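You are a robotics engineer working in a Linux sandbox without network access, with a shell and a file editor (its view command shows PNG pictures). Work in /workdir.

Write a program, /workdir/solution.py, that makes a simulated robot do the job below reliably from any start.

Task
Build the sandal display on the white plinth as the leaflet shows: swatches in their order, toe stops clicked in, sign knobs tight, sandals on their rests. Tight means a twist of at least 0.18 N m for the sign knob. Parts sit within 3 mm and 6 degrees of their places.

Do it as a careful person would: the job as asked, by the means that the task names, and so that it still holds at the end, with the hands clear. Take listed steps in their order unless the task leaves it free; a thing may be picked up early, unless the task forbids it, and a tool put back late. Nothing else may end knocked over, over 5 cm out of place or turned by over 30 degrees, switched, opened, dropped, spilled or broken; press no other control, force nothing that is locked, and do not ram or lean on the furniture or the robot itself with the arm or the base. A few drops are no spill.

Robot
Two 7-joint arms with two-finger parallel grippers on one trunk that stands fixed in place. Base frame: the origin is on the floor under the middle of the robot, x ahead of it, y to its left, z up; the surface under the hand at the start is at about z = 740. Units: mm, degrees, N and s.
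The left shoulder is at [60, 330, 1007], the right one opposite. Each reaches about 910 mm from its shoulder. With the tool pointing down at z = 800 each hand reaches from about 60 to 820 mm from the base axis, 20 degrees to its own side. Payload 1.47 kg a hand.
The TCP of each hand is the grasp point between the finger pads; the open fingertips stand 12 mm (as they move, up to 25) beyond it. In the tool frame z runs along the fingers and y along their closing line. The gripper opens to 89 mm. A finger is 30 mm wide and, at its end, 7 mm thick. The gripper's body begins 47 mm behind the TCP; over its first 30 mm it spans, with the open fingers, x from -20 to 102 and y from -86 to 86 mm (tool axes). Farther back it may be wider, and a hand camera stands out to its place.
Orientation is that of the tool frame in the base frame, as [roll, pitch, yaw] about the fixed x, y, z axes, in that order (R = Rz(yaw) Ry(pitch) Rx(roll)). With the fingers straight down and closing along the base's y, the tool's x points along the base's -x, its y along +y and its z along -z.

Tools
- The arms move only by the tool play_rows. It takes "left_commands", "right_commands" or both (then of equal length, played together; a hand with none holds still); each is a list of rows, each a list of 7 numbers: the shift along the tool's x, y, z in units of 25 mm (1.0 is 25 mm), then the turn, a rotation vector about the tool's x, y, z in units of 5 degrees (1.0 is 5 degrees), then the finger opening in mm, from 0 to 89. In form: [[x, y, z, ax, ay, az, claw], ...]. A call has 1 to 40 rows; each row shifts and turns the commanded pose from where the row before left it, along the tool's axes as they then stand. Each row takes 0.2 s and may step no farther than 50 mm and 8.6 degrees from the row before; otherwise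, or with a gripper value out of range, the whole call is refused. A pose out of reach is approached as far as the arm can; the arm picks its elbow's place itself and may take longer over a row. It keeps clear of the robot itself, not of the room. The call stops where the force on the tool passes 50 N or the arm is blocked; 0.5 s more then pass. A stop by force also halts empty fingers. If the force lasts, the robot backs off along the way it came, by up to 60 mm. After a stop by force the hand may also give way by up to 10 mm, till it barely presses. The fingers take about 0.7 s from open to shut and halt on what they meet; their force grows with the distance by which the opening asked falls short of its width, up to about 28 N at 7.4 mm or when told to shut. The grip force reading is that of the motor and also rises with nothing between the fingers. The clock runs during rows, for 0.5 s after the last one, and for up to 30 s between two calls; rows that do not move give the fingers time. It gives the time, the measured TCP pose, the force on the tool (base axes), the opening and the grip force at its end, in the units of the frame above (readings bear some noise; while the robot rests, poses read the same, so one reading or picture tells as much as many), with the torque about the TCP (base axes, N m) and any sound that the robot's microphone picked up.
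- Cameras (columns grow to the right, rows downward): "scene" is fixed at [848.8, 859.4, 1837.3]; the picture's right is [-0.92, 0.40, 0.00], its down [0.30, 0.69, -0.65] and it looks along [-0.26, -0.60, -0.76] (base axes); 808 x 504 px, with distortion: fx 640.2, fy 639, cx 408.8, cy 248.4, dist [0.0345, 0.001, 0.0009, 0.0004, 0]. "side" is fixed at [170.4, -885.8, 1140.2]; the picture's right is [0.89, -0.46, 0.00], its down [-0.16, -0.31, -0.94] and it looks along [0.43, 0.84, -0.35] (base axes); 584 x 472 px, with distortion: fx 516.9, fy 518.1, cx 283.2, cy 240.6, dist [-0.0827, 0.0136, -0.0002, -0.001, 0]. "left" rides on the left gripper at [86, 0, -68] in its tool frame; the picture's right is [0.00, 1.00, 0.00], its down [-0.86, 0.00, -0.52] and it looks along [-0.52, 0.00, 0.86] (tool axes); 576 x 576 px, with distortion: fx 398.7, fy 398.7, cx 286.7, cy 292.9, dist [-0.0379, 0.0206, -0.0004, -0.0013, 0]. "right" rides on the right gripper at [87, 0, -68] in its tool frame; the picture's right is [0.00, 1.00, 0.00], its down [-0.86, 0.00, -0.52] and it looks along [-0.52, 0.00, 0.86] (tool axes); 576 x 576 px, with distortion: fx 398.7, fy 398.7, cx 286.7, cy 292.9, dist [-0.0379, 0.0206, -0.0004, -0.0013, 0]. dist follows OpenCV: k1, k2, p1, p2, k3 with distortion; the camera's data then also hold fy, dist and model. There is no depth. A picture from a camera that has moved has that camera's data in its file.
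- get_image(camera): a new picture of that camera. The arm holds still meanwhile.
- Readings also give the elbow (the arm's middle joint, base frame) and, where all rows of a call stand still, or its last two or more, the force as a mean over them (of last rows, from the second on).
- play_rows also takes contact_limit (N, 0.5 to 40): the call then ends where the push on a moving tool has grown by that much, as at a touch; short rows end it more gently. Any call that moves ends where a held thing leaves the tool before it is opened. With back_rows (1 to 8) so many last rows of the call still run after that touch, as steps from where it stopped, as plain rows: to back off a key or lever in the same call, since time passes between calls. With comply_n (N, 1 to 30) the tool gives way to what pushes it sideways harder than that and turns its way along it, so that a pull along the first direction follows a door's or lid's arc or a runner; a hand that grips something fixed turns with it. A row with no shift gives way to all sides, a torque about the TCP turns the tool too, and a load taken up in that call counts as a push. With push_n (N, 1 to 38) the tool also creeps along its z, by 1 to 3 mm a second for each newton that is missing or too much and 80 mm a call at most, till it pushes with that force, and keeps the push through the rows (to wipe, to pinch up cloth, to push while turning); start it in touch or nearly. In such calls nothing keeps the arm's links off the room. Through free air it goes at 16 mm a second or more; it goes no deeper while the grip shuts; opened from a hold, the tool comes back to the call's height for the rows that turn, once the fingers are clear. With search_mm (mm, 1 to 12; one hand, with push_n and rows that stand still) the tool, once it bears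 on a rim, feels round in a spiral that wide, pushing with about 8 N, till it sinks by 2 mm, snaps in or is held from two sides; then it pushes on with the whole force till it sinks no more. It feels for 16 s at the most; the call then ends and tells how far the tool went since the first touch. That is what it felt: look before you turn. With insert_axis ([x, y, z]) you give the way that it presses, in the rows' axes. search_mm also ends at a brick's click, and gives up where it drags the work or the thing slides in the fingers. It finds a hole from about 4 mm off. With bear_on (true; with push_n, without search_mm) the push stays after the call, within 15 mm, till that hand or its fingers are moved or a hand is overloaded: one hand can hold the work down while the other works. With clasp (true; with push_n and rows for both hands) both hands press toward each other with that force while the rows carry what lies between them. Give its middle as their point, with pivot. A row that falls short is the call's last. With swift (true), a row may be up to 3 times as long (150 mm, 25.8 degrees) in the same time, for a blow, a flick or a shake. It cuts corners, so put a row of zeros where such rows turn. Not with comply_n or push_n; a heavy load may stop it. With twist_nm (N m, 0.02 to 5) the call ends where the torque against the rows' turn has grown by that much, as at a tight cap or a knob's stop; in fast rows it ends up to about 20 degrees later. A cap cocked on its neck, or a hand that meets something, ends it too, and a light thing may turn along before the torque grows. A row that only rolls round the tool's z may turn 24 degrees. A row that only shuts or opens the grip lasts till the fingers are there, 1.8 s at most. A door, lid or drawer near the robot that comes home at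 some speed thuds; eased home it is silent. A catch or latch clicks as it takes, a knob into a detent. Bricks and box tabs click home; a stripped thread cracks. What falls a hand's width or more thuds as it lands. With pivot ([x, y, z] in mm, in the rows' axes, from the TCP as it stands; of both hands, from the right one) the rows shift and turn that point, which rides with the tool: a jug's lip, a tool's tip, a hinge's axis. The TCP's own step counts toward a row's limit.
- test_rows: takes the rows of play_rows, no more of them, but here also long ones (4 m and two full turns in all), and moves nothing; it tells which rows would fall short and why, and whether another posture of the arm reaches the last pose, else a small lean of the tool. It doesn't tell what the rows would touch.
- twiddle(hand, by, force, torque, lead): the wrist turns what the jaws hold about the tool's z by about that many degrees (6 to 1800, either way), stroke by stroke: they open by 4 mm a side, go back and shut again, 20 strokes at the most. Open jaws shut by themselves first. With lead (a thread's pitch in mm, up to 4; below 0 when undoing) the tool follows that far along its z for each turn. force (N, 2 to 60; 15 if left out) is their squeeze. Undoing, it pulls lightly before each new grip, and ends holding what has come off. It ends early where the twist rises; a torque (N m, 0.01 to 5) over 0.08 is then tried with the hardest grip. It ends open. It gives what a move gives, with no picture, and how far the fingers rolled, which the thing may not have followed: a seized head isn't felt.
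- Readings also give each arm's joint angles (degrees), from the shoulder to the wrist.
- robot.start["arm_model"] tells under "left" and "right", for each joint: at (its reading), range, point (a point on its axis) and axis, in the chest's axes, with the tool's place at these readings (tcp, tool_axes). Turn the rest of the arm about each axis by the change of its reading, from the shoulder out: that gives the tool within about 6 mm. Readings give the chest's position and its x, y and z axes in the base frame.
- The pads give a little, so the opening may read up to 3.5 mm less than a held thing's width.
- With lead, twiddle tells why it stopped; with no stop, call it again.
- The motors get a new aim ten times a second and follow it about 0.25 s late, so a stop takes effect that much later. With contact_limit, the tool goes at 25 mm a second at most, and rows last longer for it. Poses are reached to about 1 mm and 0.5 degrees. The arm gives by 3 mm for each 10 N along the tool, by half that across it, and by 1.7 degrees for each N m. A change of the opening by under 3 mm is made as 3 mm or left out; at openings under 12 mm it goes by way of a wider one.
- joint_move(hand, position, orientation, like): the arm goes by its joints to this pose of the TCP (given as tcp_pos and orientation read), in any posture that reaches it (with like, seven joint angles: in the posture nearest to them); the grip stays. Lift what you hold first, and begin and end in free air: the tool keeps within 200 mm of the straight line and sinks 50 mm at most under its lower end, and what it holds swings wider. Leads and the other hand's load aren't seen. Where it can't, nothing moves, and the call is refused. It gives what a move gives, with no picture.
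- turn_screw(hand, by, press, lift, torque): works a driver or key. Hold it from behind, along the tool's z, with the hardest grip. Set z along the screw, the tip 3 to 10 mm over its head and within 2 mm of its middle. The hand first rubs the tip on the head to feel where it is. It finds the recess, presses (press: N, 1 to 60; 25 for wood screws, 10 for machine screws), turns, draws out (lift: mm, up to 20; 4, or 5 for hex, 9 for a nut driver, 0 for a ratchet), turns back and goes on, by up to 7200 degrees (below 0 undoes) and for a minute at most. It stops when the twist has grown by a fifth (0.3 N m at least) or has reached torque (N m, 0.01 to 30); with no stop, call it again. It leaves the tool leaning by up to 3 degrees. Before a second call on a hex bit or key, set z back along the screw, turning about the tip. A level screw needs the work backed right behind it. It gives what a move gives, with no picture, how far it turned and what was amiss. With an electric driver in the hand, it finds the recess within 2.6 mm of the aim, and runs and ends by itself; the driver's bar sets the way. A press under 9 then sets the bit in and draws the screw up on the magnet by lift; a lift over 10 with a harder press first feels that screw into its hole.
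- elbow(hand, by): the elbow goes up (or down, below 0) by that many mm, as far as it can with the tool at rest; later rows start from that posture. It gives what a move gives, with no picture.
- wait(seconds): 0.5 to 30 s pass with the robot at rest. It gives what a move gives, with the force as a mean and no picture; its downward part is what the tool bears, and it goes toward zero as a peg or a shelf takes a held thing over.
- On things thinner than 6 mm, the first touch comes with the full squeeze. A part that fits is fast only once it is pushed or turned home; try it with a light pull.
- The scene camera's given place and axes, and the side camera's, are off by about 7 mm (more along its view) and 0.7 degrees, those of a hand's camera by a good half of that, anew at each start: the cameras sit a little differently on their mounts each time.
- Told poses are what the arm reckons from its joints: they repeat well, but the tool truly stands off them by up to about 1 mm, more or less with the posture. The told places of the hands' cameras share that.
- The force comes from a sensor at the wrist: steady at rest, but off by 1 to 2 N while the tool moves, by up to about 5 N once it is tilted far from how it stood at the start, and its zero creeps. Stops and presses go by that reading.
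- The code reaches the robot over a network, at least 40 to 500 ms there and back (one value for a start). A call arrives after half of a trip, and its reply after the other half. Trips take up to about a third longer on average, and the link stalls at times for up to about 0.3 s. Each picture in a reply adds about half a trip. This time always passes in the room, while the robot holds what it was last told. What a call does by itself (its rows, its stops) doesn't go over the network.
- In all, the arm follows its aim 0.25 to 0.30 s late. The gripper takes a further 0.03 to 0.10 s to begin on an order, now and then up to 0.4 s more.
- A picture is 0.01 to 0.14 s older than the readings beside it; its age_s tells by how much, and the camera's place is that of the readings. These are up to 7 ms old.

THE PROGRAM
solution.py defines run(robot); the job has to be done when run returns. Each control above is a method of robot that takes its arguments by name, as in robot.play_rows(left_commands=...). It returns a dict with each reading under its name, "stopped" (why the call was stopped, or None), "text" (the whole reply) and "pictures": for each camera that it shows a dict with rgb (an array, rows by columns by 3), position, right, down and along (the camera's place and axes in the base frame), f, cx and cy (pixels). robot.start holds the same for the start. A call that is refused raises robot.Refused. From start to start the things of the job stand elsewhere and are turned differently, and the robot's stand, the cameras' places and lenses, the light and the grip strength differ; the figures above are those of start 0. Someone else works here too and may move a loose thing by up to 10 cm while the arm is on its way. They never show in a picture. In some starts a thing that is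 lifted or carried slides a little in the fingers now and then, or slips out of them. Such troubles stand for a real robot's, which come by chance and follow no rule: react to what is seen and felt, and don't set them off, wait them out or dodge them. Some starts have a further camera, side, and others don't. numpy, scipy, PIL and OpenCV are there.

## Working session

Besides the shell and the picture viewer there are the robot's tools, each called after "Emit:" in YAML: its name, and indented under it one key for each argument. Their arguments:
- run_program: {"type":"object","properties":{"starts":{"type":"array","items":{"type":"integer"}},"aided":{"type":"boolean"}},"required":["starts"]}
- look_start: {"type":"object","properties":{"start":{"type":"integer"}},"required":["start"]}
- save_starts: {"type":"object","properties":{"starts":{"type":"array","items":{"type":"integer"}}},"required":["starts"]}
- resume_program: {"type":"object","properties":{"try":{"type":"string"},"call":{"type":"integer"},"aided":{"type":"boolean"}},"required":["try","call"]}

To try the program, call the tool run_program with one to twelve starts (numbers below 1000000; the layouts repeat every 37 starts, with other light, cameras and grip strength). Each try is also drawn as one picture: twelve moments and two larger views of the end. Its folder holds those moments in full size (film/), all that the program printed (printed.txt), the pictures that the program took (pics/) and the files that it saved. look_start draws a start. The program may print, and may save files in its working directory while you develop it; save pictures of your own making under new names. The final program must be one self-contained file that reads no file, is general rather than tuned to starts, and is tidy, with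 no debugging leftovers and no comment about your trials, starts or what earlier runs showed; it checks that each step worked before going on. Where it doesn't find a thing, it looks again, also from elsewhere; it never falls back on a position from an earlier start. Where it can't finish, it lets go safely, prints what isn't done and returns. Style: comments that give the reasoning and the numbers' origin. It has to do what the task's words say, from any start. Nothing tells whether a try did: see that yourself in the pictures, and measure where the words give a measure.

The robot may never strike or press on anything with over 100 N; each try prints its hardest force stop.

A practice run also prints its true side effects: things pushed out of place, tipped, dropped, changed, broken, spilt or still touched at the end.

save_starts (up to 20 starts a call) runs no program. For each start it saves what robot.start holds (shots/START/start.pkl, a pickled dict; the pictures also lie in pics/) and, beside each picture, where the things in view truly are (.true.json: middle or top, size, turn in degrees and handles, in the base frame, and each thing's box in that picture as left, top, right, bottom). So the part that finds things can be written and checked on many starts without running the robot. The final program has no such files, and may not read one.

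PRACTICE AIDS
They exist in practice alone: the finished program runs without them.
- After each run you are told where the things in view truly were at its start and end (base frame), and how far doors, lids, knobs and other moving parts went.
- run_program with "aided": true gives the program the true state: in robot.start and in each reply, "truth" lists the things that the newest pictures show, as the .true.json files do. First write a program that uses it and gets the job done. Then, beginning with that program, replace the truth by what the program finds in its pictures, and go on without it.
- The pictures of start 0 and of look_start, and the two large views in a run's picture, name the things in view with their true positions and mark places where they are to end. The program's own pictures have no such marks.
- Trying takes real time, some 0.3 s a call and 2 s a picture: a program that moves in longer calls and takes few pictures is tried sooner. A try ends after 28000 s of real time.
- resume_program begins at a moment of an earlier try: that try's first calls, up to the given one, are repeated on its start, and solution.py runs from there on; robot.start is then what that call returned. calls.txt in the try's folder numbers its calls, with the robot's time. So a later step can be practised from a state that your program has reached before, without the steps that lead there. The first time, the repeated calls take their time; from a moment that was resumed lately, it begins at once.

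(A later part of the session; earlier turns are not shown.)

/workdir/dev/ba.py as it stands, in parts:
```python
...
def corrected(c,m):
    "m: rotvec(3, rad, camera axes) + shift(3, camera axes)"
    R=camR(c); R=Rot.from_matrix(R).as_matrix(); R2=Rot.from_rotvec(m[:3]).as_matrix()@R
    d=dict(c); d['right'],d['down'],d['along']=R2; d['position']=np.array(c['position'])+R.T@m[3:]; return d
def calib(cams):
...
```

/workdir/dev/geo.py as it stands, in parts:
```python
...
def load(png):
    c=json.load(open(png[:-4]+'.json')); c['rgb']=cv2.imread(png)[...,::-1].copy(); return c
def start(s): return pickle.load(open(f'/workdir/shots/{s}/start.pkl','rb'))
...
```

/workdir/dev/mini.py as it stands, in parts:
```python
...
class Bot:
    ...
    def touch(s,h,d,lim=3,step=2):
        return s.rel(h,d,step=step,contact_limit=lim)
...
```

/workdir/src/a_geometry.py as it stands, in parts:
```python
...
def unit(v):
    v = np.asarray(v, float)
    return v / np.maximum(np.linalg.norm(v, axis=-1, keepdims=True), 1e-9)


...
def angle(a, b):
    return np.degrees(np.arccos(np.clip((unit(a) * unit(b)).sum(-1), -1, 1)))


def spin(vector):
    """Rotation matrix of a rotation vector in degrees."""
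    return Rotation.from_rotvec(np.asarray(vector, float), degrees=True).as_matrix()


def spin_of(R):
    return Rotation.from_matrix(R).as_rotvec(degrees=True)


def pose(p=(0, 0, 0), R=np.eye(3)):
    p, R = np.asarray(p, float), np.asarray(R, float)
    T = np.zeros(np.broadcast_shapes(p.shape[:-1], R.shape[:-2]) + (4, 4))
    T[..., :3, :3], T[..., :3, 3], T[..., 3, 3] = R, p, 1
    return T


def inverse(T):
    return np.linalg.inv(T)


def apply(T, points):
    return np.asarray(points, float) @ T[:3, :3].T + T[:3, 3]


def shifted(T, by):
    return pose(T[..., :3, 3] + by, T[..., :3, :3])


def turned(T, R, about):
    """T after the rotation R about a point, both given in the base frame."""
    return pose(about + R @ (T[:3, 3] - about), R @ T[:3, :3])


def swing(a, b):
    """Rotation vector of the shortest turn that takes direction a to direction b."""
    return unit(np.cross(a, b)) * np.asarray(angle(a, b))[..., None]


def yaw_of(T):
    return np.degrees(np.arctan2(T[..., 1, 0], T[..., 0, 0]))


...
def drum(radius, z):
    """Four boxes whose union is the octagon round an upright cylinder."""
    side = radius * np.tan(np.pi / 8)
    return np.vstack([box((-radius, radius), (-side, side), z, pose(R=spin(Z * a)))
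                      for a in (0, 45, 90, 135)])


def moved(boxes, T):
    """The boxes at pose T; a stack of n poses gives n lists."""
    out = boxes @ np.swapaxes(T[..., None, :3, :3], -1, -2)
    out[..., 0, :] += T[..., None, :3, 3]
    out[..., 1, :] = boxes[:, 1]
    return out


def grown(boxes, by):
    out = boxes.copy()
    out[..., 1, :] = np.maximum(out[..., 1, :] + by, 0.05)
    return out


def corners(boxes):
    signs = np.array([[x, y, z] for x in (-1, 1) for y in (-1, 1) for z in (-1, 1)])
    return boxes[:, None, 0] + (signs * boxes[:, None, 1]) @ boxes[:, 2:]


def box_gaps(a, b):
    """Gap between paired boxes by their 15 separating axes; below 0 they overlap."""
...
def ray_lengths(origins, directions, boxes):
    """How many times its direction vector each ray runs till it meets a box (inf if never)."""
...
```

View /workdir/v/a.png

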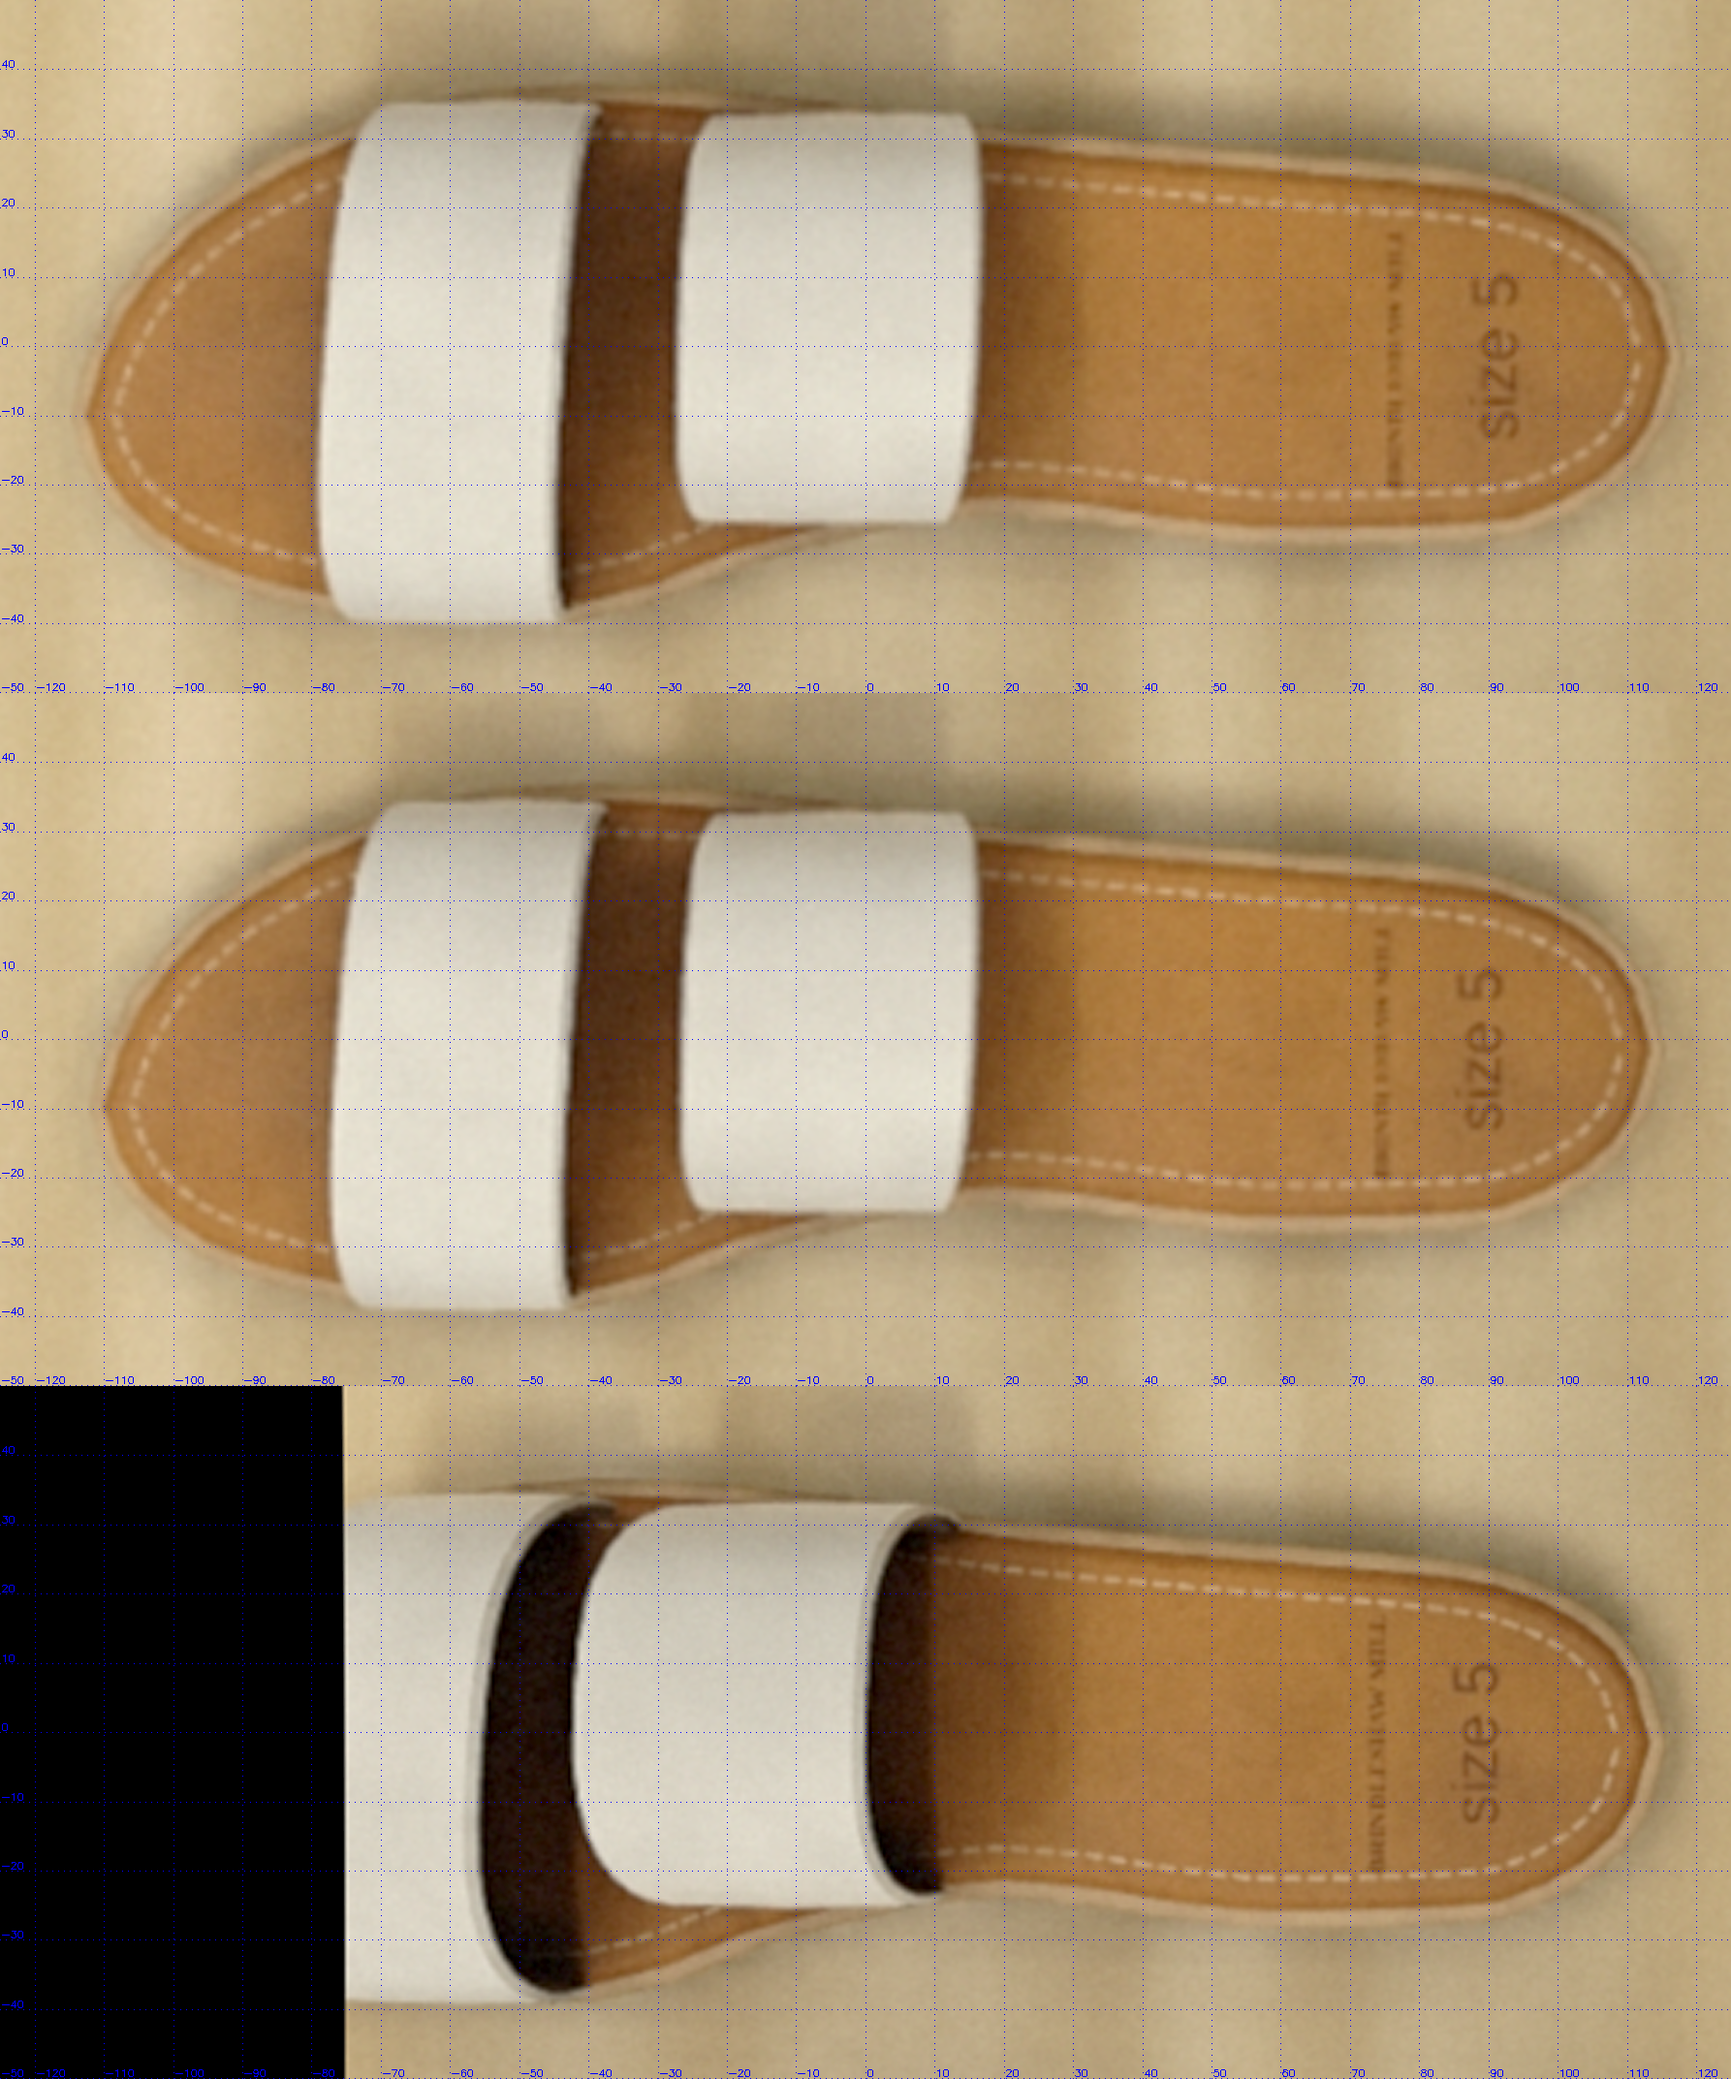

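```bash
cd /workdir; cat > src/b_models.py <<'E'
# ----------------------------------------------------------------------------------------------
# Models of the kit. All sizes are the parts' own, measured in close-up pictures and by touch.
# A part's frame has its origin in the middle of its foot and z up, as it sits in the display.
# ----------------------------------------------------------------------------------------------


def ring(radius, z, at=(0, 0), count=24):
    a = np.arange(count) * 2 * np.pi / count
    return np.c_[at[0] + radius * np.cos(a), at[1] + radius * np.sin(a), np.full(count, z)]


def oblong(x, y, z, at=(0, 0)):
    """The corners, counter-clockwise, of a level rectangle with the half sizes x and y."""
    return np.array([[at[0] + i * x, at[1] + j * y, z] for i, j in ((1, -1), (1, 1), (-1, 1), (-1, -1))])


class Solid:
    """A body stretched over a stack of outlines, as edges with the faces to either side."""

    def __init__(self, outlines, colour=None, convex=True):
        v = np.array(outlines, float)
        after = np.roll(v, -1, axis=1)
        side = unit(np.cross(after[1:] - v[:-1], v[1:] - after[:-1]))
        caps = [np.tile(unit(np.cross(v[k], after[k]).sum(0)) * sign, (1, v.shape[1], 1))
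                for k, sign in ((0, -1), (-1, 1))]
        faces = np.vstack([caps[0], side, caps[1]])
        groups = ((v, v[:-1]), (after, v[1:]), (faces[:-1], side), (faces[1:], np.roll(side, 1, axis=1)))
        self.start, self.end, self.face_a, self.face_b = (np.vstack(g).reshape(-1, 3) for g in groups)
        self.sharp = angle(self.face_a, self.face_b) > 50
        self.colour, self.hole = colour, False
        self.planes = np.unique(ConvexHull(v.reshape(-1, 3)).equations.round(4), axis=0) if convex else None


class Mark:
    """An outline on a face, counter-clockwise as seen from outside: a hole's rim, for one."""

    def __init__(self, outline, colour=None):
        self.start = np.array(outline, float)
        self.end = np.roll(self.start, -1, axis=0)
        self.face_a = self.face_b = np.tile(unit(np.cross(self.start, self.end).sum(0)), (len(self.start), 1))
        self.sharp = np.ones(len(self.start), bool)
        self.colour, self.hole, self.planes = colour, colour is None, None


def turned_solid(profile, colour):
    return Solid([ring(radius, z) for radius, z in profile], colour)


def block(x, y, z, colour=None, at=(0, 0)):
    return Solid([oblong(x, y, z[0], at), oblong(x, y, z[1], at)], colour)


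class Shape:
    """What the cameras match (points along the edges) and what the planner avoids (boxes)."""

    def __init__(self, pieces, boxes, spacing=2.5):
        self.pieces, self.boxes = pieces, boxes
        rows = []
        for index, piece in enumerate(pieces):
            for a, b, *faces, sharp in zip(piece.start, piece.end, piece.face_a, piece.face_b, piece.sharp):
                count = max(1, round(np.linalg.norm(b - a) / spacing))
                rows += [[*(a + (b - a) * (k + 0.5) / count), *((b - a) / count), *faces[0], *faces[1],
                          sharp, piece.hole, index] for k in range(count)]
        rows = np.array(rows)
        self.points, self.steps, self.face_a, self.face_b = np.split(rows[:, :12], 4, axis=1)
        self.sharp, self.hole, self.piece = rows[:, 12] > 0, rows[:, 13] > 0, rows[:, 14].astype(int)
        self.mark = np.array([isinstance(piece, Mark) for piece in pieces])[self.piece]
        self.vertices = np.vstack([piece.start for piece in pieces])
        self.middle = (self.vertices.min(0) + self.vertices.max(0)) / 2
        self.size = np.ptp(self.vertices, axis=0)


# The kit's frame lies in the middle of the plinth's top, x away from the robot, y to its left.
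BOARD_Z, TABLE_Z = -16.0, -25.0
BOARD_X, BOARD_Y = (-169.0, 189.0), (-439.0, 439.0)
WELLS = [(59.5 - 46 * k, 122.3) for k in range(5)]            # from far to near
RECESS = (-132.0, -114.0)
POST_Y, POLE_X, POLE_Y = 50.0, 138.5, 118.0
RACK_Y, PEG_Y = 410.0, 325.0
SEAT_DEPTH = 8.0                                              # of the wells and the recess


def plinth_shape():
    pieces = [block(155, 145, (BOARD_Z, 0), 'white'), Mark(oblong(12.4, 25.4, 0, RECESS))]
    pieces += [Mark(ring(13.4, 0, well)) for well in WELLS]
    for side in (1, -1):
        pieces += [Mark(oblong(8.3, 8.3, 22.5, (0, side * POST_Y))),
                   Mark(oblong(6.3, 6.3, 27, (POLE_X, side * POLE_Y)))]
    return Shape(pieces, box((-155, 155), (-145, 145), (-40, 0)), spacing=4)


def fixture_boxes():
    """Table, board, plinth with its sockets, and the racks and stands that the parts come in."""
    boxes = [box((-600, 900), (-1200, 1200), (-100, TABLE_Z)), box(BOARD_X, BOARD_Y, (-40, BOARD_Z)),
             box((-155, 155), (-145, 145), (-40, 0)),
             box((143.5, 151), (240, 369), (-40, -2)), box((166, 173.5), (240, 369), (-40, -2)),
             box((-157, -133), (378, 436), (-40, -2))]
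    for side in (1, -1):
        for x, y, half, top in ((0, POST_Y, 12, 22.5), (POLE_X, POLE_Y, 10, 27),
                                (-9.5, PEG_Y, 14, -4), (-9.5, PEG_Y, 4.5, 12)):
            boxes.append(box((x - half, x + half), (side * y - half, side * y + half), (-40, top)))
        boxes.append(box((-59, 99), (side * RACK_Y - 16, side * RACK_Y + 16), (-40, 6)))
    return np.vstack(boxes)


def swatch_shape(colour, shoulder=3.0, chamfer=1.0, radius=13.0):
    profile = [(radius - chamfer, 0), (radius, chamfer), (radius, 24 - shoulder),
               (radius - 0.29 * shoulder, 24 - 0.29 * shoulder), (radius - shoulder, 24)]
    return Shape([turned_solid(profile, colour)], drum(13, (0, 24)))


def holder_shape():
    return Shape([block(12, 25, (0, 26), 'black'), Mark(oblong(1.3, 22.5, 26))],
                 box((-12, 12), (-25, 25), (0, 26)))


def ticket_shape():
    return Shape([block(1, 22, (0, 42), 'yellow')], box((-1, 1), (-22, 22), (0, 42)))


def post_shape(height):
    return Shape([block(8, 8, (0, height)), block(4.5, 4.5, (height, height + 18))],
                 np.vstack([box((-8, 8), (-8, 8), (0, height)), box((-4.5, 4.5), (-4.5, 4.5), (height, height + 18))]))


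def pole_shape():
    rod = Solid([ring(2.5, z, count=12) for z in (134, 205)])
    return Shape([block(6, 6, (0, 134)), rod],
                 np.vstack([box((-6, 6), (-6, 6), (0, 134)), box((-2.5, 2.5), (-2.5, 2.5), (134, 205))]), spacing=4)


REST_SLOPE = 10.0
TOE_HOLE = np.array([-127.0, 0.0, 3.7])


def rest_shape(slope=REST_SLOPE, middle=26.7, toe=TOE_HOLE[2], front=-140.0, back=100.0, half=27.0):
    """A plate with round ends that slopes down to a level toe; the origin is under its boss."""
    def lift(outline, by=0.0):
        height = np.maximum(middle + outline[:, 0] * np.tan(np.radians(slope)), toe) + by
        return np.c_[outline[:, :2], height]

    arc = np.radians(np.linspace(-90, 90, 13))
    arc = half * np.c_[np.cos(arc), np.sin(arc)]
    outline = np.vstack([arc + (back - half, 0), -arc + (front + half, 0)])
    plate = Solid([lift(outline, -8), lift(outline)], 'brown', convex=False)
    marks = [Mark(lift(oblong(5, 5, 0))), Mark(lift(ring(3.15, 0, TOE_HOLE, 12)))]
    boxes = [box((-118, 101), (-27, 27), (-8, 0), pose((0, 0, middle), spin(Y * -slope))),
             box((-140, -112), (-27, 27), (toe - 8, toe)), box((-12, 12), (-12, 12), (0, 22))]
    return Shape([plate] + marks, np.vstack(boxes), spacing=5)


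def stop_shape():
    """The origin is at the shoulder, which comes to lie on the rest; the pin points down."""
    profile = [(6.35, 0), (6.35, 21.5), (5.6, 23.3), (4, 24)]
    return Shape([turned_solid(profile, 'brass'), turned_solid([(2.2, -8.5), (2.9, -6), (2.9, 0)], 'brass')],
                 np.vstack([drum(6.35, (0, 24)), box((-3, 3), (-3, 3), (-8.5, 0))]), spacing=1.5)


def sign_shape():
    holes = [Mark(ring(3.5, 56, (0, side * POLE_Y), 12)) for side in (1, -1)]
    holes += [Mark(ring(3.5, 0, (0, side * POLE_Y), 12)[::-1]) for side in (1, -1)]
    return Shape([block(7, 132, (0, 56), 'teal')] + holes, box((-7, 7), (-132, 132), (0, 56)), spacing=5)


def knob_shape():
    pieces = [turned_solid([(13.4, 6), (13.4, 18)], 'black'), turned_solid([(7.5, 0), (7.5, 6)], 'black'),
              Mark(ring(3.15, 18, count=12)), Mark(ring(3.15, 0, count=12)[::-1])]
    return Shape(pieces, np.vstack([drum(13.4, (6, 18)), drum(7.5, (0, 6))]), spacing=2)


# The left sandal's insole, counter-clockwise from the toe's tip.
INSOLE = np.array([(-111.5, -9), (-108, -16), (-101, -23.5), (-91, -29.5), (-77, -34), (-61, -36), (-44, -35.5),
                   (-31, -32), (-16, -26.5), (-1, -23), (17, -20.5), (34, -22), (54, -24.5), (90, -24),
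                   (101, -19), (108, -11), (112, -0.5), (107, 11), (99, 18), (87, 23), (49, 26.5), (14, 29.5),
                   (-1, 31.5), (-21, 34), (-41, 35), (-61, 33), (-76, 29), (-91, 21.5), (-101, 13), (-109, 1)])
# Its two straps: each edge as x at the inner foot, x at the outer foot, y of both feet, height.
STRAPS = np.array([[(-73, -68, -36.5, 32, 33), (-42, -37, -36.5, 34.5, 40)],
                   [(-23, -21, -23.5, 33, 47), (11, 13, -22, 31.5, 51)]])


def sandal_shape(side, straps=STRAPS):
    """The sandal of the left rest (side 1) or its mirror image for the right one (side -1)."""
    def mirrored(outline):
        return (outline * (1, side, 1))[::side]

    def arch(x_in, x_out, y_in, y_out, height):
        a = np.radians(np.linspace(0, 180, 15))
        across = (1 + np.sign(np.cos(a)) * np.abs(np.cos(a)) ** 0.75) / 2
        return mirrored(np.c_[x_in + (x_out - x_in) * across, y_in + (y_out - y_in) * across,
                              14 + (height - 14) * np.abs(np.sin(a)) ** 0.75])

    pieces = [Mark(mirrored(np.c_[INSOLE, np.full(len(INSOLE), 14)]), 'tan')]
    pieces += [Solid([arch(*edge) for edge in strap], 'white') for strap in straps]
    boxes = [box(x, np.multiply(y, side), z) for x, y, z in (
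        ((-115, -92), (-32, 23), (0, 14)), ((-92, -20), (-39, 39), (0, 14)), ((-20, 14), (-29, 36), (0, 14)),
        ((14, 115), (-27, 31), (0, 14)), ((-73, -37), (-37, 35), (14, 40)), ((-23, 13), (-24, 33), (14, 51)))]
    return Shape(pieces, np.vstack(boxes), spacing=4)

E
cat > src/c_vision.py <<'E'
# ----------------------------------------------------------------------------------------------
# Seeing. A part is placed by pulling its model's edges onto the edges in one or more pictures.
# ----------------------------------------------------------------------------------------------


class View:
    """One picture of a hand camera, with the camera's pose and the part that the fingers hide."""

    def __init__(self, picture, tool, opening, mount, white):
        axes = np.array([picture[key] for key in ('right', 'down', 'along')], float).T
        self.told = pose(picture['position'], Rotation.from_matrix(axes).as_matrix())
        self.tool, self.opening, self.white = tool, opening, white
        self.focal = np.array([picture['f'], picture.get('fy', picture['f'])])
        self.centre = np.array([picture['cx'], picture['cy']])
        self.dist = np.array(picture.get('dist', np.zeros(5)), float)
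        self.rgb = cv2.GaussianBlur(np.ascontiguousarray(picture['rgb']), (0, 0), 0.7)
        self.others = np.zeros((0, 5, 3))
        self.set_mount(mount)

    def set_mount(self, mount):
        self.camera = self.told @ mount
        self.eye = self.camera[:3, 3]
        self.maps = {}
        self.open = np.ones(self.rgb.shape[:2], np.uint8)
        for points in corners(moved(grown(finger_boxes(self.opening), 1.0), self.tool)):
            if self.local(points)[:, 2].min() > 15:
                cv2.fillConvexPoly(self.open, cv2.convexHull(self.project(points).round().astype(np.int32)), 0)

    def local(self, points):
        return (points - self.eye) @ self.camera[:3, :3]

    def project(self, points):
        q = self.local(np.asarray(points, float))
        xy = np.clip(q[..., :2] / np.maximum(q[..., 2:], 1.0), -3, 3)
        x, y = xy[..., 0], xy[..., 1]
        k1, k2, p1, p2, k3 = self.dist
        r = np.minimum(x * x + y * y, 1.5)         # the lens model holds only inside the picture
        scale = 1 + r * (k1 + r * (k2 + r * k3))
        return self.centre + self.focal * np.stack([x * scale + 2 * p1 * x * y + p2 * (r + 2 * x * x),
                                                    y * scale + 2 * p2 * x * y + p1 * (r + 2 * y * y)], -1)

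    def rays(self, pixels):
        lens = np.array([[self.focal[0], 0, self.centre[0]], [0, self.focal[1], self.centre[1]], [0, 0, 1]])
        flat = cv2.undistortPoints(np.asarray(pixels, float).reshape(-1, 1, 2), lens, self.dist)[:, 0]
        return unit(np.c_[flat, np.ones(len(flat))] @ self.camera[:3, :3].T)

    def sample(self, image, pixels):
        return cv2.remap(image, pixels.astype(np.float32), None, cv2.INTER_LINEAR, borderMode=cv2.BORDER_REPLICATE)

    def shows(self, points, obstacles=()):
        """Which points lie in the picture, hidden neither by the fingers nor by the boxes."""
        pixels = self.project(points)
        ok = (self.local(points)[:, 2] > 30) & ((pixels > 4) & (pixels < np.array(self.open.shape[::-1]) - 5)).all(1)
        ok[ok] = self.open[pixels[ok, 1].astype(int), pixels[ok, 0].astype(int)] > 0
        for boxes in (obstacles, self.others):
            if len(boxes) and ok.any():
                ok[ok] = ray_lengths(self.eye, points[ok] - self.eye, boxes) > 1
        return ok

    def picture(self):
        if 'picture' not in self.maps:
            self.maps['picture'] = self.rgb.astype(np.float32)
        return self.maps['picture']

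    def colour(self, name):
        """For each pixel, from 0 to 1, how well it goes with one of the kit's colours."""
        if name not in self.maps:
            self.maps[name] = colour_map(self.picture() / self.white, name)
        return self.maps[name]


def ramp(value, zero, one):
    return np.clip((value - zero) / (one - zero), 0, 1).astype(np.float32)


def colour_map(rgb, name):
    r, g, b = np.moveaxis(np.log(rgb + 6), 2, 0)
    warm = r - b
    if name == 'white':
        return ramp(np.abs(warm), 0.32, 0.16) * ramp(g, np.log(45), np.log(75))
    return np.full(r.shape, 0.5, np.float32)


def visible_edges(shape, T, view, obstacles):
    """The model's edge points that a view shows, with their pixels and outward normals."""
    eye = apply(inverse(T), view.eye)
    sight = eye - shape.points
    front_a, front_b = ((face * sight).sum(1) > 0 for face in (shape.face_a, shape.face_b))
    outline = front_a ^ front_b
    # A crease is told from the outline only where neither of its faces is seen at a graze.
    square_on = np.minimum((shape.face_a * unit(sight)).sum(1), (shape.face_b * unit(sight)).sum(1)) > 0.15
    index = np.nonzero(outline | (square_on & shape.sharp))[0]
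    for k, piece in enumerate(shape.pieces):
        if piece.planes is not None and len(shape.pieces) > 1:
            depth = shape.points[index] @ piece.planes[:, :3].T + piece.planes[:, 3] + 0.2
            rate = sight[index] @ piece.planes[:, :3].T + 1e-9
            enter = np.where(rate < 0, -depth / rate, 0).max(1)
            leave = np.where(rate > 0, -depth / rate, 1).min(1)
            index = index[(enter >= leave) | (shape.piece[index] == k)]
    index = index[view.shows(apply(T, shape.points[index]), obstacles)]
    points, steps = apply(T, shape.points[index]), shape.steps[index] @ T[:3, :3].T
    pixels = view.project(points)
    along = view.project(points + steps / 2) - view.project(points - steps / 2)
    normals = unit(along[:, ::-1] * (1, -1))
    outward = np.where(shape.mark[index, None], np.cross(shape.steps, shape.face_a)[index],
                       (shape.face_a + shape.face_b)[index])
    flip = ((view.project(points + unit(outward) @ T[:3, :3].T) - pixels) * normals).sum(1) < 0
    normals[flip] *= -1
    return index, points, pixels, normals, np.linalg.norm(along, axis=1), (outline | shape.mark)[index]


class Match:
    """For each visible edge point of a model, the likeliest edge in the picture within reach."""

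    def __init__(self, shape, T, view, obstacles, reach):
        index, self.points, self.pixels, self.normals, length, outline = visible_edges(shape, T, view, obstacles)
        self.index, self.length = index, length * np.where(outline, 1.0, 0.4)
        if not len(index):
            self.offset = self.strength = np.zeros(0)
            self.slope = np.zeros((0, 3))
            return
        span = int(np.ceil(reach)) + 1
        steps = np.arange(-span - 4, span + 5)
        line = self.pixels[:, None] + steps[:, None] * self.normals[:, None]
        beside = self.normals[:, None, ::-1] * (1.3, -1.3)
        rgb = sum(view.sample(view.picture(), line + k * beside) for k in (-1, 0, 1)) / 3

        def at(values, by):
            return values[:, 4 + by:values.shape[1] - 4 + by]

        step = at(rgb, 1) - at(rgb, -1)
        rise = np.linalg.norm(step, axis=2)
        # Contrast relative to the brightness there; the 25 keeps grain in the dark from counting.
        contrast = rise / (np.linalg.norm(at(rgb, 2) + at(rgb, -2), axis=2) / 2 + 25)
        score = contrast ** 2 / (contrast ** 2 + 0.07 ** 2)
        score[shape.hole[index]] *= step[shape.hole[index]].sum(2) > 0         # holes are darker inside
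        for k, piece in enumerate(shape.pieces):
            mine = shape.piece[index] == k
            if piece.colour and mine.any():
                member = view.sample(view.colour(piece.colour), line[mine])
                inside, outside = ((at(member, 2 * s) + at(member, 4 * s)) / 2 for s in (-1, 1))
                score[mine] *= (0.1 + 0.9 * inside) * np.where(outline[mine, None], 1 - 0.7 * outside,
                                                               0.1 + 0.9 * outside)
        before, here, after = rise[:, :-2], rise[:, 1:-1], rise[:, 2:]
        score = score[:, 1:-1] * (here >= before) * (here > after)
        place = steps[5:-5] + 0.5 * (before - after) / np.minimum(before + after - 2 * here, -1e-6)
        best = np.arange(len(index)), (score * np.exp(-(steps[5:-5] / (reach + 1)) ** 2)).argmax(1)
        self.strength = score[best]
        self.offset = np.where(self.strength > 0, place[best], 0)
        # How many pixels the edge moves along its normal for each mm that the point moves.
        q, scaled = view.local(self.points), self.normals * view.focal
        slope = np.c_[scaled, -(scaled * q[:, :2]).sum(1) / q[:, 2]] / q[:, 2:]
        self.slope = slope @ view.camera[:3, :3].T

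    def weights(self):
        """Neighbouring points err alike, so a view counts as 30 independent ones at most."""
        return self.strength * self.length / max(self.length.sum() / 30, 6.0)

    def by_motion(self, about):
        """Pixels per mm of shift and per degree of turn about a point, in the base frame."""
        return np.c_[self.slope, np.radians(np.cross(self.points - about, self.slope))]

    def support(self, slack=1.2):
        return (self.length * self.strength * np.exp(-0.5 * (self.offset / slack) ** 2)).sum()


def robust_step(J, offsets, weights, prior, drift, scale):
    """Least squares that disregard stray matches, with a prior that pulls drift back to zero."""
    step = np.zeros(J.shape[1])
    for width in (2 * scale, scale, scale):
        w = weights / (1 + ((offsets - J @ step) / width) ** 2) ** 2
        step = np.linalg.solve(J.T @ (J * w[:, None]) + np.diag(prior), J.T @ (w * offsets) - prior * drift)
    return step


# How far a first guess may be off: mm along and degrees about x, y and z.
ON_SURFACE = np.array([20, 20, 0.02, 0.02, 0.02, 20])
ANY_POSE = np.array([20, 20, 10, 20, 20, 20])


def fit(shape, T, views, obstacles, doubt=ANY_POSE, reaches=(12, 8, 5, 3, 2, 2), axes=np.eye(3)):
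    """The pose near T that suits the views, the share of its edges found, and their length."""
    drift, frame = np.zeros(6), np.kron(np.eye(2), axes)
    obstacles = [between(view.eye, apply(T, shape.middle), shape.size.max(), obstacles) for view in views]
    for reach in reaches:
        about = apply(T, shape.middle)
        matches = [Match(shape, T, view, boxes, reach) for view, boxes in zip(views, obstacles)]
        step = robust_step(np.vstack([m.by_motion(about) for m in matches]) @ frame,
                           np.hstack([m.offset for m in matches]), np.hstack([m.weights() for m in matches]),
                           1.0 / np.square(doubt), drift, 0.6 + reach / 3)
        drift += step
        step = frame @ step
        T = shifted(turned(T, spin(step[3:]), about), step[:3])
    matches = [Match(shape, T, view, boxes, 2) for view, boxes in zip(views, obstacles)]
    length = sum(m.length.sum() for m in matches)
    return T, sum(m.support() for m in matches) / (length + 20), length


def between(eye, point, size, boxes):
    """Those of the boxes that may hide something of this size at the point."""
    if not len(boxes):
        return boxes
    z = unit(point - eye)
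    x = unit(np.cross(z, X if abs(z[0]) < 0.9 else Y))
    half = size / 2 + 20
    beam = box((-half, half), (-half, half), (0, np.linalg.norm(point - eye) + half),
               pose(eye, np.c_[x, np.cross(z, x), z]))
    return grown(boxes[box_gaps(np.repeat(beam, len(boxes), 0), boxes) < 0], -0.8)


def find_plinth(views, height):
    """Coarse pose of the plinth: a pale rectangle with a rim of warm-coloured board round it."""
    best, cell = (0.15, None), 3.0
    u, v = np.meshgrid(np.arange(100, 1000, cell), np.arange(-500, 500, cell), indexing='ij')
    for yaw in range(-12, 13, 3):
        frame = pose((0, 0, height), spin(Z * yaw))
        points = apply(frame, np.c_[u.ravel(), v.ravel(), np.zeros(u.size)])
        total, seen = np.zeros(u.shape), np.zeros(u.shape)
        for view in views:
            rgb = view.sample(view.picture(), view.project(points).reshape(*u.shape, 2)) + 6
            shown = view.shows(points).reshape(u.shape)
            total += np.log(rgb[..., 0] / rgb[..., 2]) * shown
            seen += shown

        def band(x, y, at=(0, 0)):
            size = (int(y / cell) | 1, int(x / cell) | 1)
            sums = [np.roll(cv2.blur(a, size), [-round(s / cell) for s in at], (0, 1)) for a in (total, seen)]
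            return np.where(sums[1] > 0.3, sums[0] / (sums[1] + 1e-6), np.nan)

        inside = band(300, 280)
        rims = [band(9, 280, (s * 163, 0)) for s in (1, -1)] + [band(300, 9, (0, s * 153)) for s in (1, -1)]
        contrast = np.nan_to_num(np.array(rims) - inside)
        score = (contrast.mean(0) + contrast.min(0)) / 2
        i, j = np.unravel_index(score.argmax(), score.shape)
        if score[i, j] > best[0]:
            best = score[i, j], frame @ pose((u[i, j], v[i, j], 0))
    return best[1]


def calibrate(plinth, kit, views, mounts, obstacles):
    """Fit the plinth's pose and the cameras' true seats on the hands together.

    views and mounts are lists with one entry a hand. Returns the pose, the mounts and the share
    of the plinth's edges that was found in each view."""
    mounts = list(mounts)
    # The plinth lies level; a mount is off by some 4 mm and 0.4 degrees, as the maker states.
    doubt = np.array([30, 30, 10, 0.05, 0.05, 5] + [6, 6, 6, 0.6, 0.6, 0.6] * len(views))
    drift = np.zeros(len(doubt))
    for reach in (22, 16, 12, 8, 5, 3, 2, 2):
        rows, matches = [], []
        for k, group in enumerate(views):
            for view in group:
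                match = Match(plinth, kit, view, grown(moved(obstacles, kit), -0.8), reach)
                J = np.zeros((len(match.offset), len(doubt)))
                J[:, :6] = match.by_motion(kit[:3, 3])
                J[:, 6 * k + 6:6 * k + 12] = -match.by_motion(view.eye) @ np.kron(np.eye(2), view.camera[:3, :3])
                rows.append(J)
                matches.append(match)
        step = robust_step(np.vstack(rows), np.hstack([m.offset for m in matches]),
                           np.hstack([m.weights() for m in matches]), 1.0 / doubt ** 2, drift, 0.8 + reach / 3)
        drift += step
        kit = pose(kit[:3, 3] + step[:3], spin(step[3:6]) @ kit[:3, :3])
        for k, group in enumerate(views):
            mounts[k] = mounts[k] @ pose(step[6 * k + 6:6 * k + 9], spin(step[6 * k + 9:6 * k + 12]))
            for view in group:
                view.set_mount(mounts[k])
    return kit, mounts, [m.support() / (m.length.sum() + 20) for m in matches]

E
cat > src/d_body.py <<'E'
# ----------------------------------------------------------------------------------------------
# The robot's body, as boxes in the tool frame (z along the fingers, x toward the hand camera).
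# ----------------------------------------------------------------------------------------------

DOWN = np.diag([1.0, -1.0, -1.0])
CAMERA = pose((86.5, 0, -68), np.array([[0, 1, 0], [-0.855, 0, -0.518], [-0.518, 0, 0.855]]).T)
UPPER_ARM, FOREARM = 297.7, 351.2            # from the joint positions in robot.start['arm_model']
WRIST_BACK, WRIST_OFFSET = 247.0, 76.0

# The stated outline of the hand, grown by 3 to 5 mm: palm, motor housing, plug, camera, wrist.
HAND_BOXES = np.vstack([box((-30, 30), (-53, 53), (-90, -45)), box((-41, 41), (-53, 53), (-150, -90)),
                        box((-61, -30), (-20, 20), (-126, -79)), box((68, 111), (-26, 26), (-110, -58)),
                        box((30, 105), (-22, 22), (-165, -95)), box((-46, 46), (-46, 46), (-300, -150))])


def fingertip(opening):
    """How far the fingertips stand beyond the TCP; they swing outward as the fingers shut."""
    return np.interp(opening, (0, 12, 26, 40, 60, 89), (24.5, 25.4, 25.3, 24.4, 21.2, 12.5))


def finger_boxes(opening):
    """Per finger: the thin end of the pad, its thick part, and two boxes round the links."""
    tip, gap = fingertip(opening), opening / 2
    knuckle = np.interp(opening, (0, 26, 55, 89), (52, 62, 73, 84)) + 2
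    parts = (((-15, 15), (gap, gap + 7), (tip - 13, tip)), ((-15, 15), (gap, gap + 13.5), (tip - 46, tip - 13)),
             ((-11, 11), (gap, gap + 31), (tip - 58, tip - 38)), ((-11, 11), (0, knuckle), (-90, tip - 54)))
    return np.vstack([box(x, np.multiply(y, side), z) for side in (1, -1) for x, y, z in parts])


def tool_axes(heading, lean=0.0, roll=0.0):
    """Fingers down with the camera toward heading; lean swings the fingers toward the camera."""
    heading, lean, roll = (np.asarray(a, float)[..., None] for a in np.broadcast_arrays(heading, lean, roll))
    return spin(Z * heading) @ spin(Y * -lean) @ spin(X * roll) @ DOWN


def heading_and_tilt(R):
    """A tool orientation as a heading about the vertical followed by one tilt (a rotation vector)."""
    tilt = swing(-Z, R[..., :3, 2])
    return yaw_of(spin(-tilt) @ R[..., :3, :3]), tilt


class Posture:
    """Where an arm would be, elbow up, for a stack of tool poses.

    The arm picks its own elbow, so this only ranks poses; test_rows has the last word."""

    def __init__(self, shoulder, tools):
        x, z = tools[:, :3, 0], tools[:, :3, 2]
        flange = tools[:, :3, 3] - WRIST_BACK * z
        out = unit((flange - shoulder) * (1, 1, 0))
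        left = np.cross(Z, out)
        forearm = unit(out - 0.6 * Z)
        for _ in range(2):
            hinge = np.cross(forearm, z)
            hinge = hinge * np.sign((hinge * left).sum(1, keepdims=True) + 1e-9) + 0.3 * left
            offset = unit(np.cross(z, hinge))
            self.wrist = flange - WRIST_OFFSET * offset
            self.stretch = np.linalg.norm(self.wrist - shoulder, axis=1)
            line = unit(self.wrist - shoulder)
            up = unit(Z - line * line[:, 2:])
            along = (UPPER_ARM ** 2 - FOREARM ** 2 + self.stretch ** 2) / (2 * self.stretch)
            rise = np.sqrt(np.maximum(UPPER_ARM ** 2 - along ** 2, 0))
            self.elbow = shoulder + line * along[:, None] + up * rise[:, None]
            forearm = unit(self.wrist - self.elbow - up * 77.5)      # its axis passes over the elbow
        self.bend = angle(forearm, z) * np.sign((np.cross(forearm, z) * left).sum(1))
        self.span = np.linalg.norm((self.wrist - shoulder)[:, :2], axis=1)
        self.roll = np.degrees(np.arctan2(-(np.cross(offset, x) * z).sum(1), (offset * x).sum(1)))

    def strain(self):
        """0 for an easy pose, about 1 at the edge of what the arm can do, inf beyond it."""
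        strain = (ramp(self.stretch, 600, 645) + ramp(self.span, 260, 170) + ramp(np.abs(self.roll), 140, 180)
                  + ramp(self.bend, 115, 150) + 0.4 * ramp(np.abs(self.bend), 20, 0))
        return np.where((self.stretch > 644) | (self.span < 150), np.inf, strain)

    def boxes(self):
        return limb_boxes(self.elbow, self.wrist, 52)


def limb_boxes(a, b, radius):
    """One box for each pair of joints a, b, round the link between them."""
    z = unit(b - a)
    x = unit(np.cross(z, Z + 1e-3 * X))
    half = np.c_[np.full((len(a), 2), radius), np.linalg.norm(b - a, axis=1) / 2 + 0.8 * radius]
    return np.stack([(a + b) / 2, half, x, np.cross(z, x), z], axis=1)

E
cat > dev/lib.py <<'E'
"the program's modules, for offline tests"
import glob,json,pickle,sys,os
for f in sorted(glob.glob('/workdir/src/[a-y]_*.py')): exec(compile(open(f).read(),f,'exec'))
np.set_printoptions(suppress=True,precision=2,linewidth=200)
def save(name,rgb): cv2.imwrite('/workdir/v/'+name,np.ascontiguousarray(rgb[...,::-1]))
def sheet(ims,n):
    h=max(i.shape[0] for i in ims); w=max(i.shape[1] for i in ims)
    ims=[np.pad(i,((0,h-i.shape[0]),(0,w-i.shape[1]),(0,0))) for i in ims]
    while len(ims)%n: ims.append(np.zeros_like(ims[0]))
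    return np.vstack([np.hstack(ims[i:i+n]) for i in range(0,len(ims),n)])
def label(im,t):
    im=np.ascontiguousarray(im); cv2.putText(im,str(t),(3,14),0,0.45,(255,0,255),1); return im
def old_view(png,opening=89,mount=np.eye(4)):
    c=json.load(open(png[:-4]+'.json')); c['rgb']=cv2.imread(png)[...,::-1].copy()
    cam=pose(c['position'],np.array([c['right'],c['down'],c['along']]).T)
    return View(c,cam@inverse(CAMERA),opening,mount,np.ones(3,np.float32))
def overlay(shape,T,view,obst=(),size=400,pad=12,gamma=0.7,dots=True,mask=False):
    "crop round the model with its visible edge points"
    m=Match(shape,T,view,grown(obst,-0.8) if len(obst) else obst,2)
    uv=view.project(apply(T,shape.vertices)); c=(uv.min(0)+uv.max(0))/2; r=min(np.ptp(uv,axis=0).max()/2+pad,300); s=size/(2*r)
    M=np.array([[s,0,size/2-s*c[0]],[0,s,size/2-s*c[1]]])
    im=((view.rgb/255.)**gamma*255).astype(np.uint8)
    if mask: im=im//(2-view.open[...,None])
    im=cv2.warpAffine(im,M,(size,size),flags=cv2.INTER_CUBIC)
    if dots:
      for p,st,o in zip(m.pixels,m.strength,m.offset):
        q=(M[:,:2]@p+M[:,2]); good=st*np.exp(-.5*(o/1.2)**2)>0.35
        cv2.circle(im,(int(q[0]*8),int(q[1]*8)),9,(0,255,0) if good else (255,0,255),-1,cv2.LINE_AA,3)
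    return im
E
cat > /tmp/a.py <<'E'
exec(open('/workdir/dev/lib.py').read())
R='runs/005_start0/pics/'
L=[old_view(R+'%03d_left.png'%n) for n in (4,8,15,18,22,25,29)]
Rr=[old_view(R+'%03d_right.png'%n) for n in (102,106,113,116,120,123,127)]
t=time.time(); kit=find_plinth(L[:1],765); print(kit,time.time()-t)
P=plinth_shape(); F=fixture_boxes()
t=time.time(); kit,m,s=calibrate(P,kit,[L,Rr],[np.eye(4)]*2,F); print(time.time()-t)
print(kit[:3,3],spin_of(kit[:3,:3]),np.round(s,2))
for x in m: print(x[:3,3],spin_of(x[:3,:3]))
print({k:(v[3:],np.degrees(v[:3])) for k,v in pickle.load(open('runs/005_start0/mount.pkl','rb')).items()})
pickle.dump((kit,m),open('/tmp/cal0.pkl','wb'))
for v in L+Rr:
    T,s,l=fit(P,kit,[v],moved(F,kit),reaches=(3,2,2)); print((T[:3,3]-kit[:3,3]),spin_of(T[:3,:3]),round(s,2))
save('a.png',sheet([overlay(P,kit,v,moved(F,kit),800,mask=True) for v in (L[0],L[2],Rr[3],Rr[6])],2))
E
python /tmp/a.py
```

```text
[[  1.   0.   0. 547.]
 [  0.   1.   0.  -8.]
 [  0.   0.   1. 765.]
 [  0.   0.   0.   1.]] 0.25054287910461426
1.4286487102508545
[545.17  -4.55 761.52] [ 0.    0.01 -0.05] [0.73 0.73 0.72 0.73 0.58 0.59 0.73 0.64 0.53 0.61 0.59 0.57 0.59 0.65]
[ 0.13 -0.94 12.62] [0.05 0.28 0.09]
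[1.1  2.93 1.89] [-0.05 -0.27 -0.22]
{'left': (array([0.09, 0.38, 9.9 ]), array([-0.16, -0.29, -0.02])), 'right': (array([-0.19,  3.5 , -0.13]), array([0.01, 0.06, 0.33]))}
[ 0.26 -1.09 -0.39] [-0.01 -0.08 -0.08] 0.86
[ 0.12 -0.62  0.35] [-0.37 -0.2  -0.03] 0.85
[ 0.28 -0.63 -0.33] [ 0.02 -0.08 -0.09] 0.81
[ 0.02 -0.63 -0.39] [-0.01  0.06 -0.07] 0.81
[-0.63 -0.82 -0.32] [-0.11  0.03 -0.09] 0.78
[-0.22 -1.23 -0.73] [ 0.01 -0.01 -0.11] 0.8
[ 0.01 -0.15  0.39] [ 0.02 -0.11 -0.1 ] 0.75
[ 0.47  0.96 -0.32] [-0.17 -0.02 -0.11] 0.75
[0.19 1.07 0.55] [ 0.18 -0.04 -0.07] 0.75
[ 0.37  0.71 -0.03] [-0.11 -0.02 -0.08] 0.71
[-0.33  0.66 -0.19] [ 0.08 -0.03 -0.12] 0.69
[-0.5   0.55  0.08] [ 0.29  0.05 -0.12] 0.69
[-0.32  0.57 -0.03] [ 0.16 -0.04 -0.07] 0.69
[-0.29 -0.06  0.09] [-0.03 -0.04 -0.11] 0.66
```

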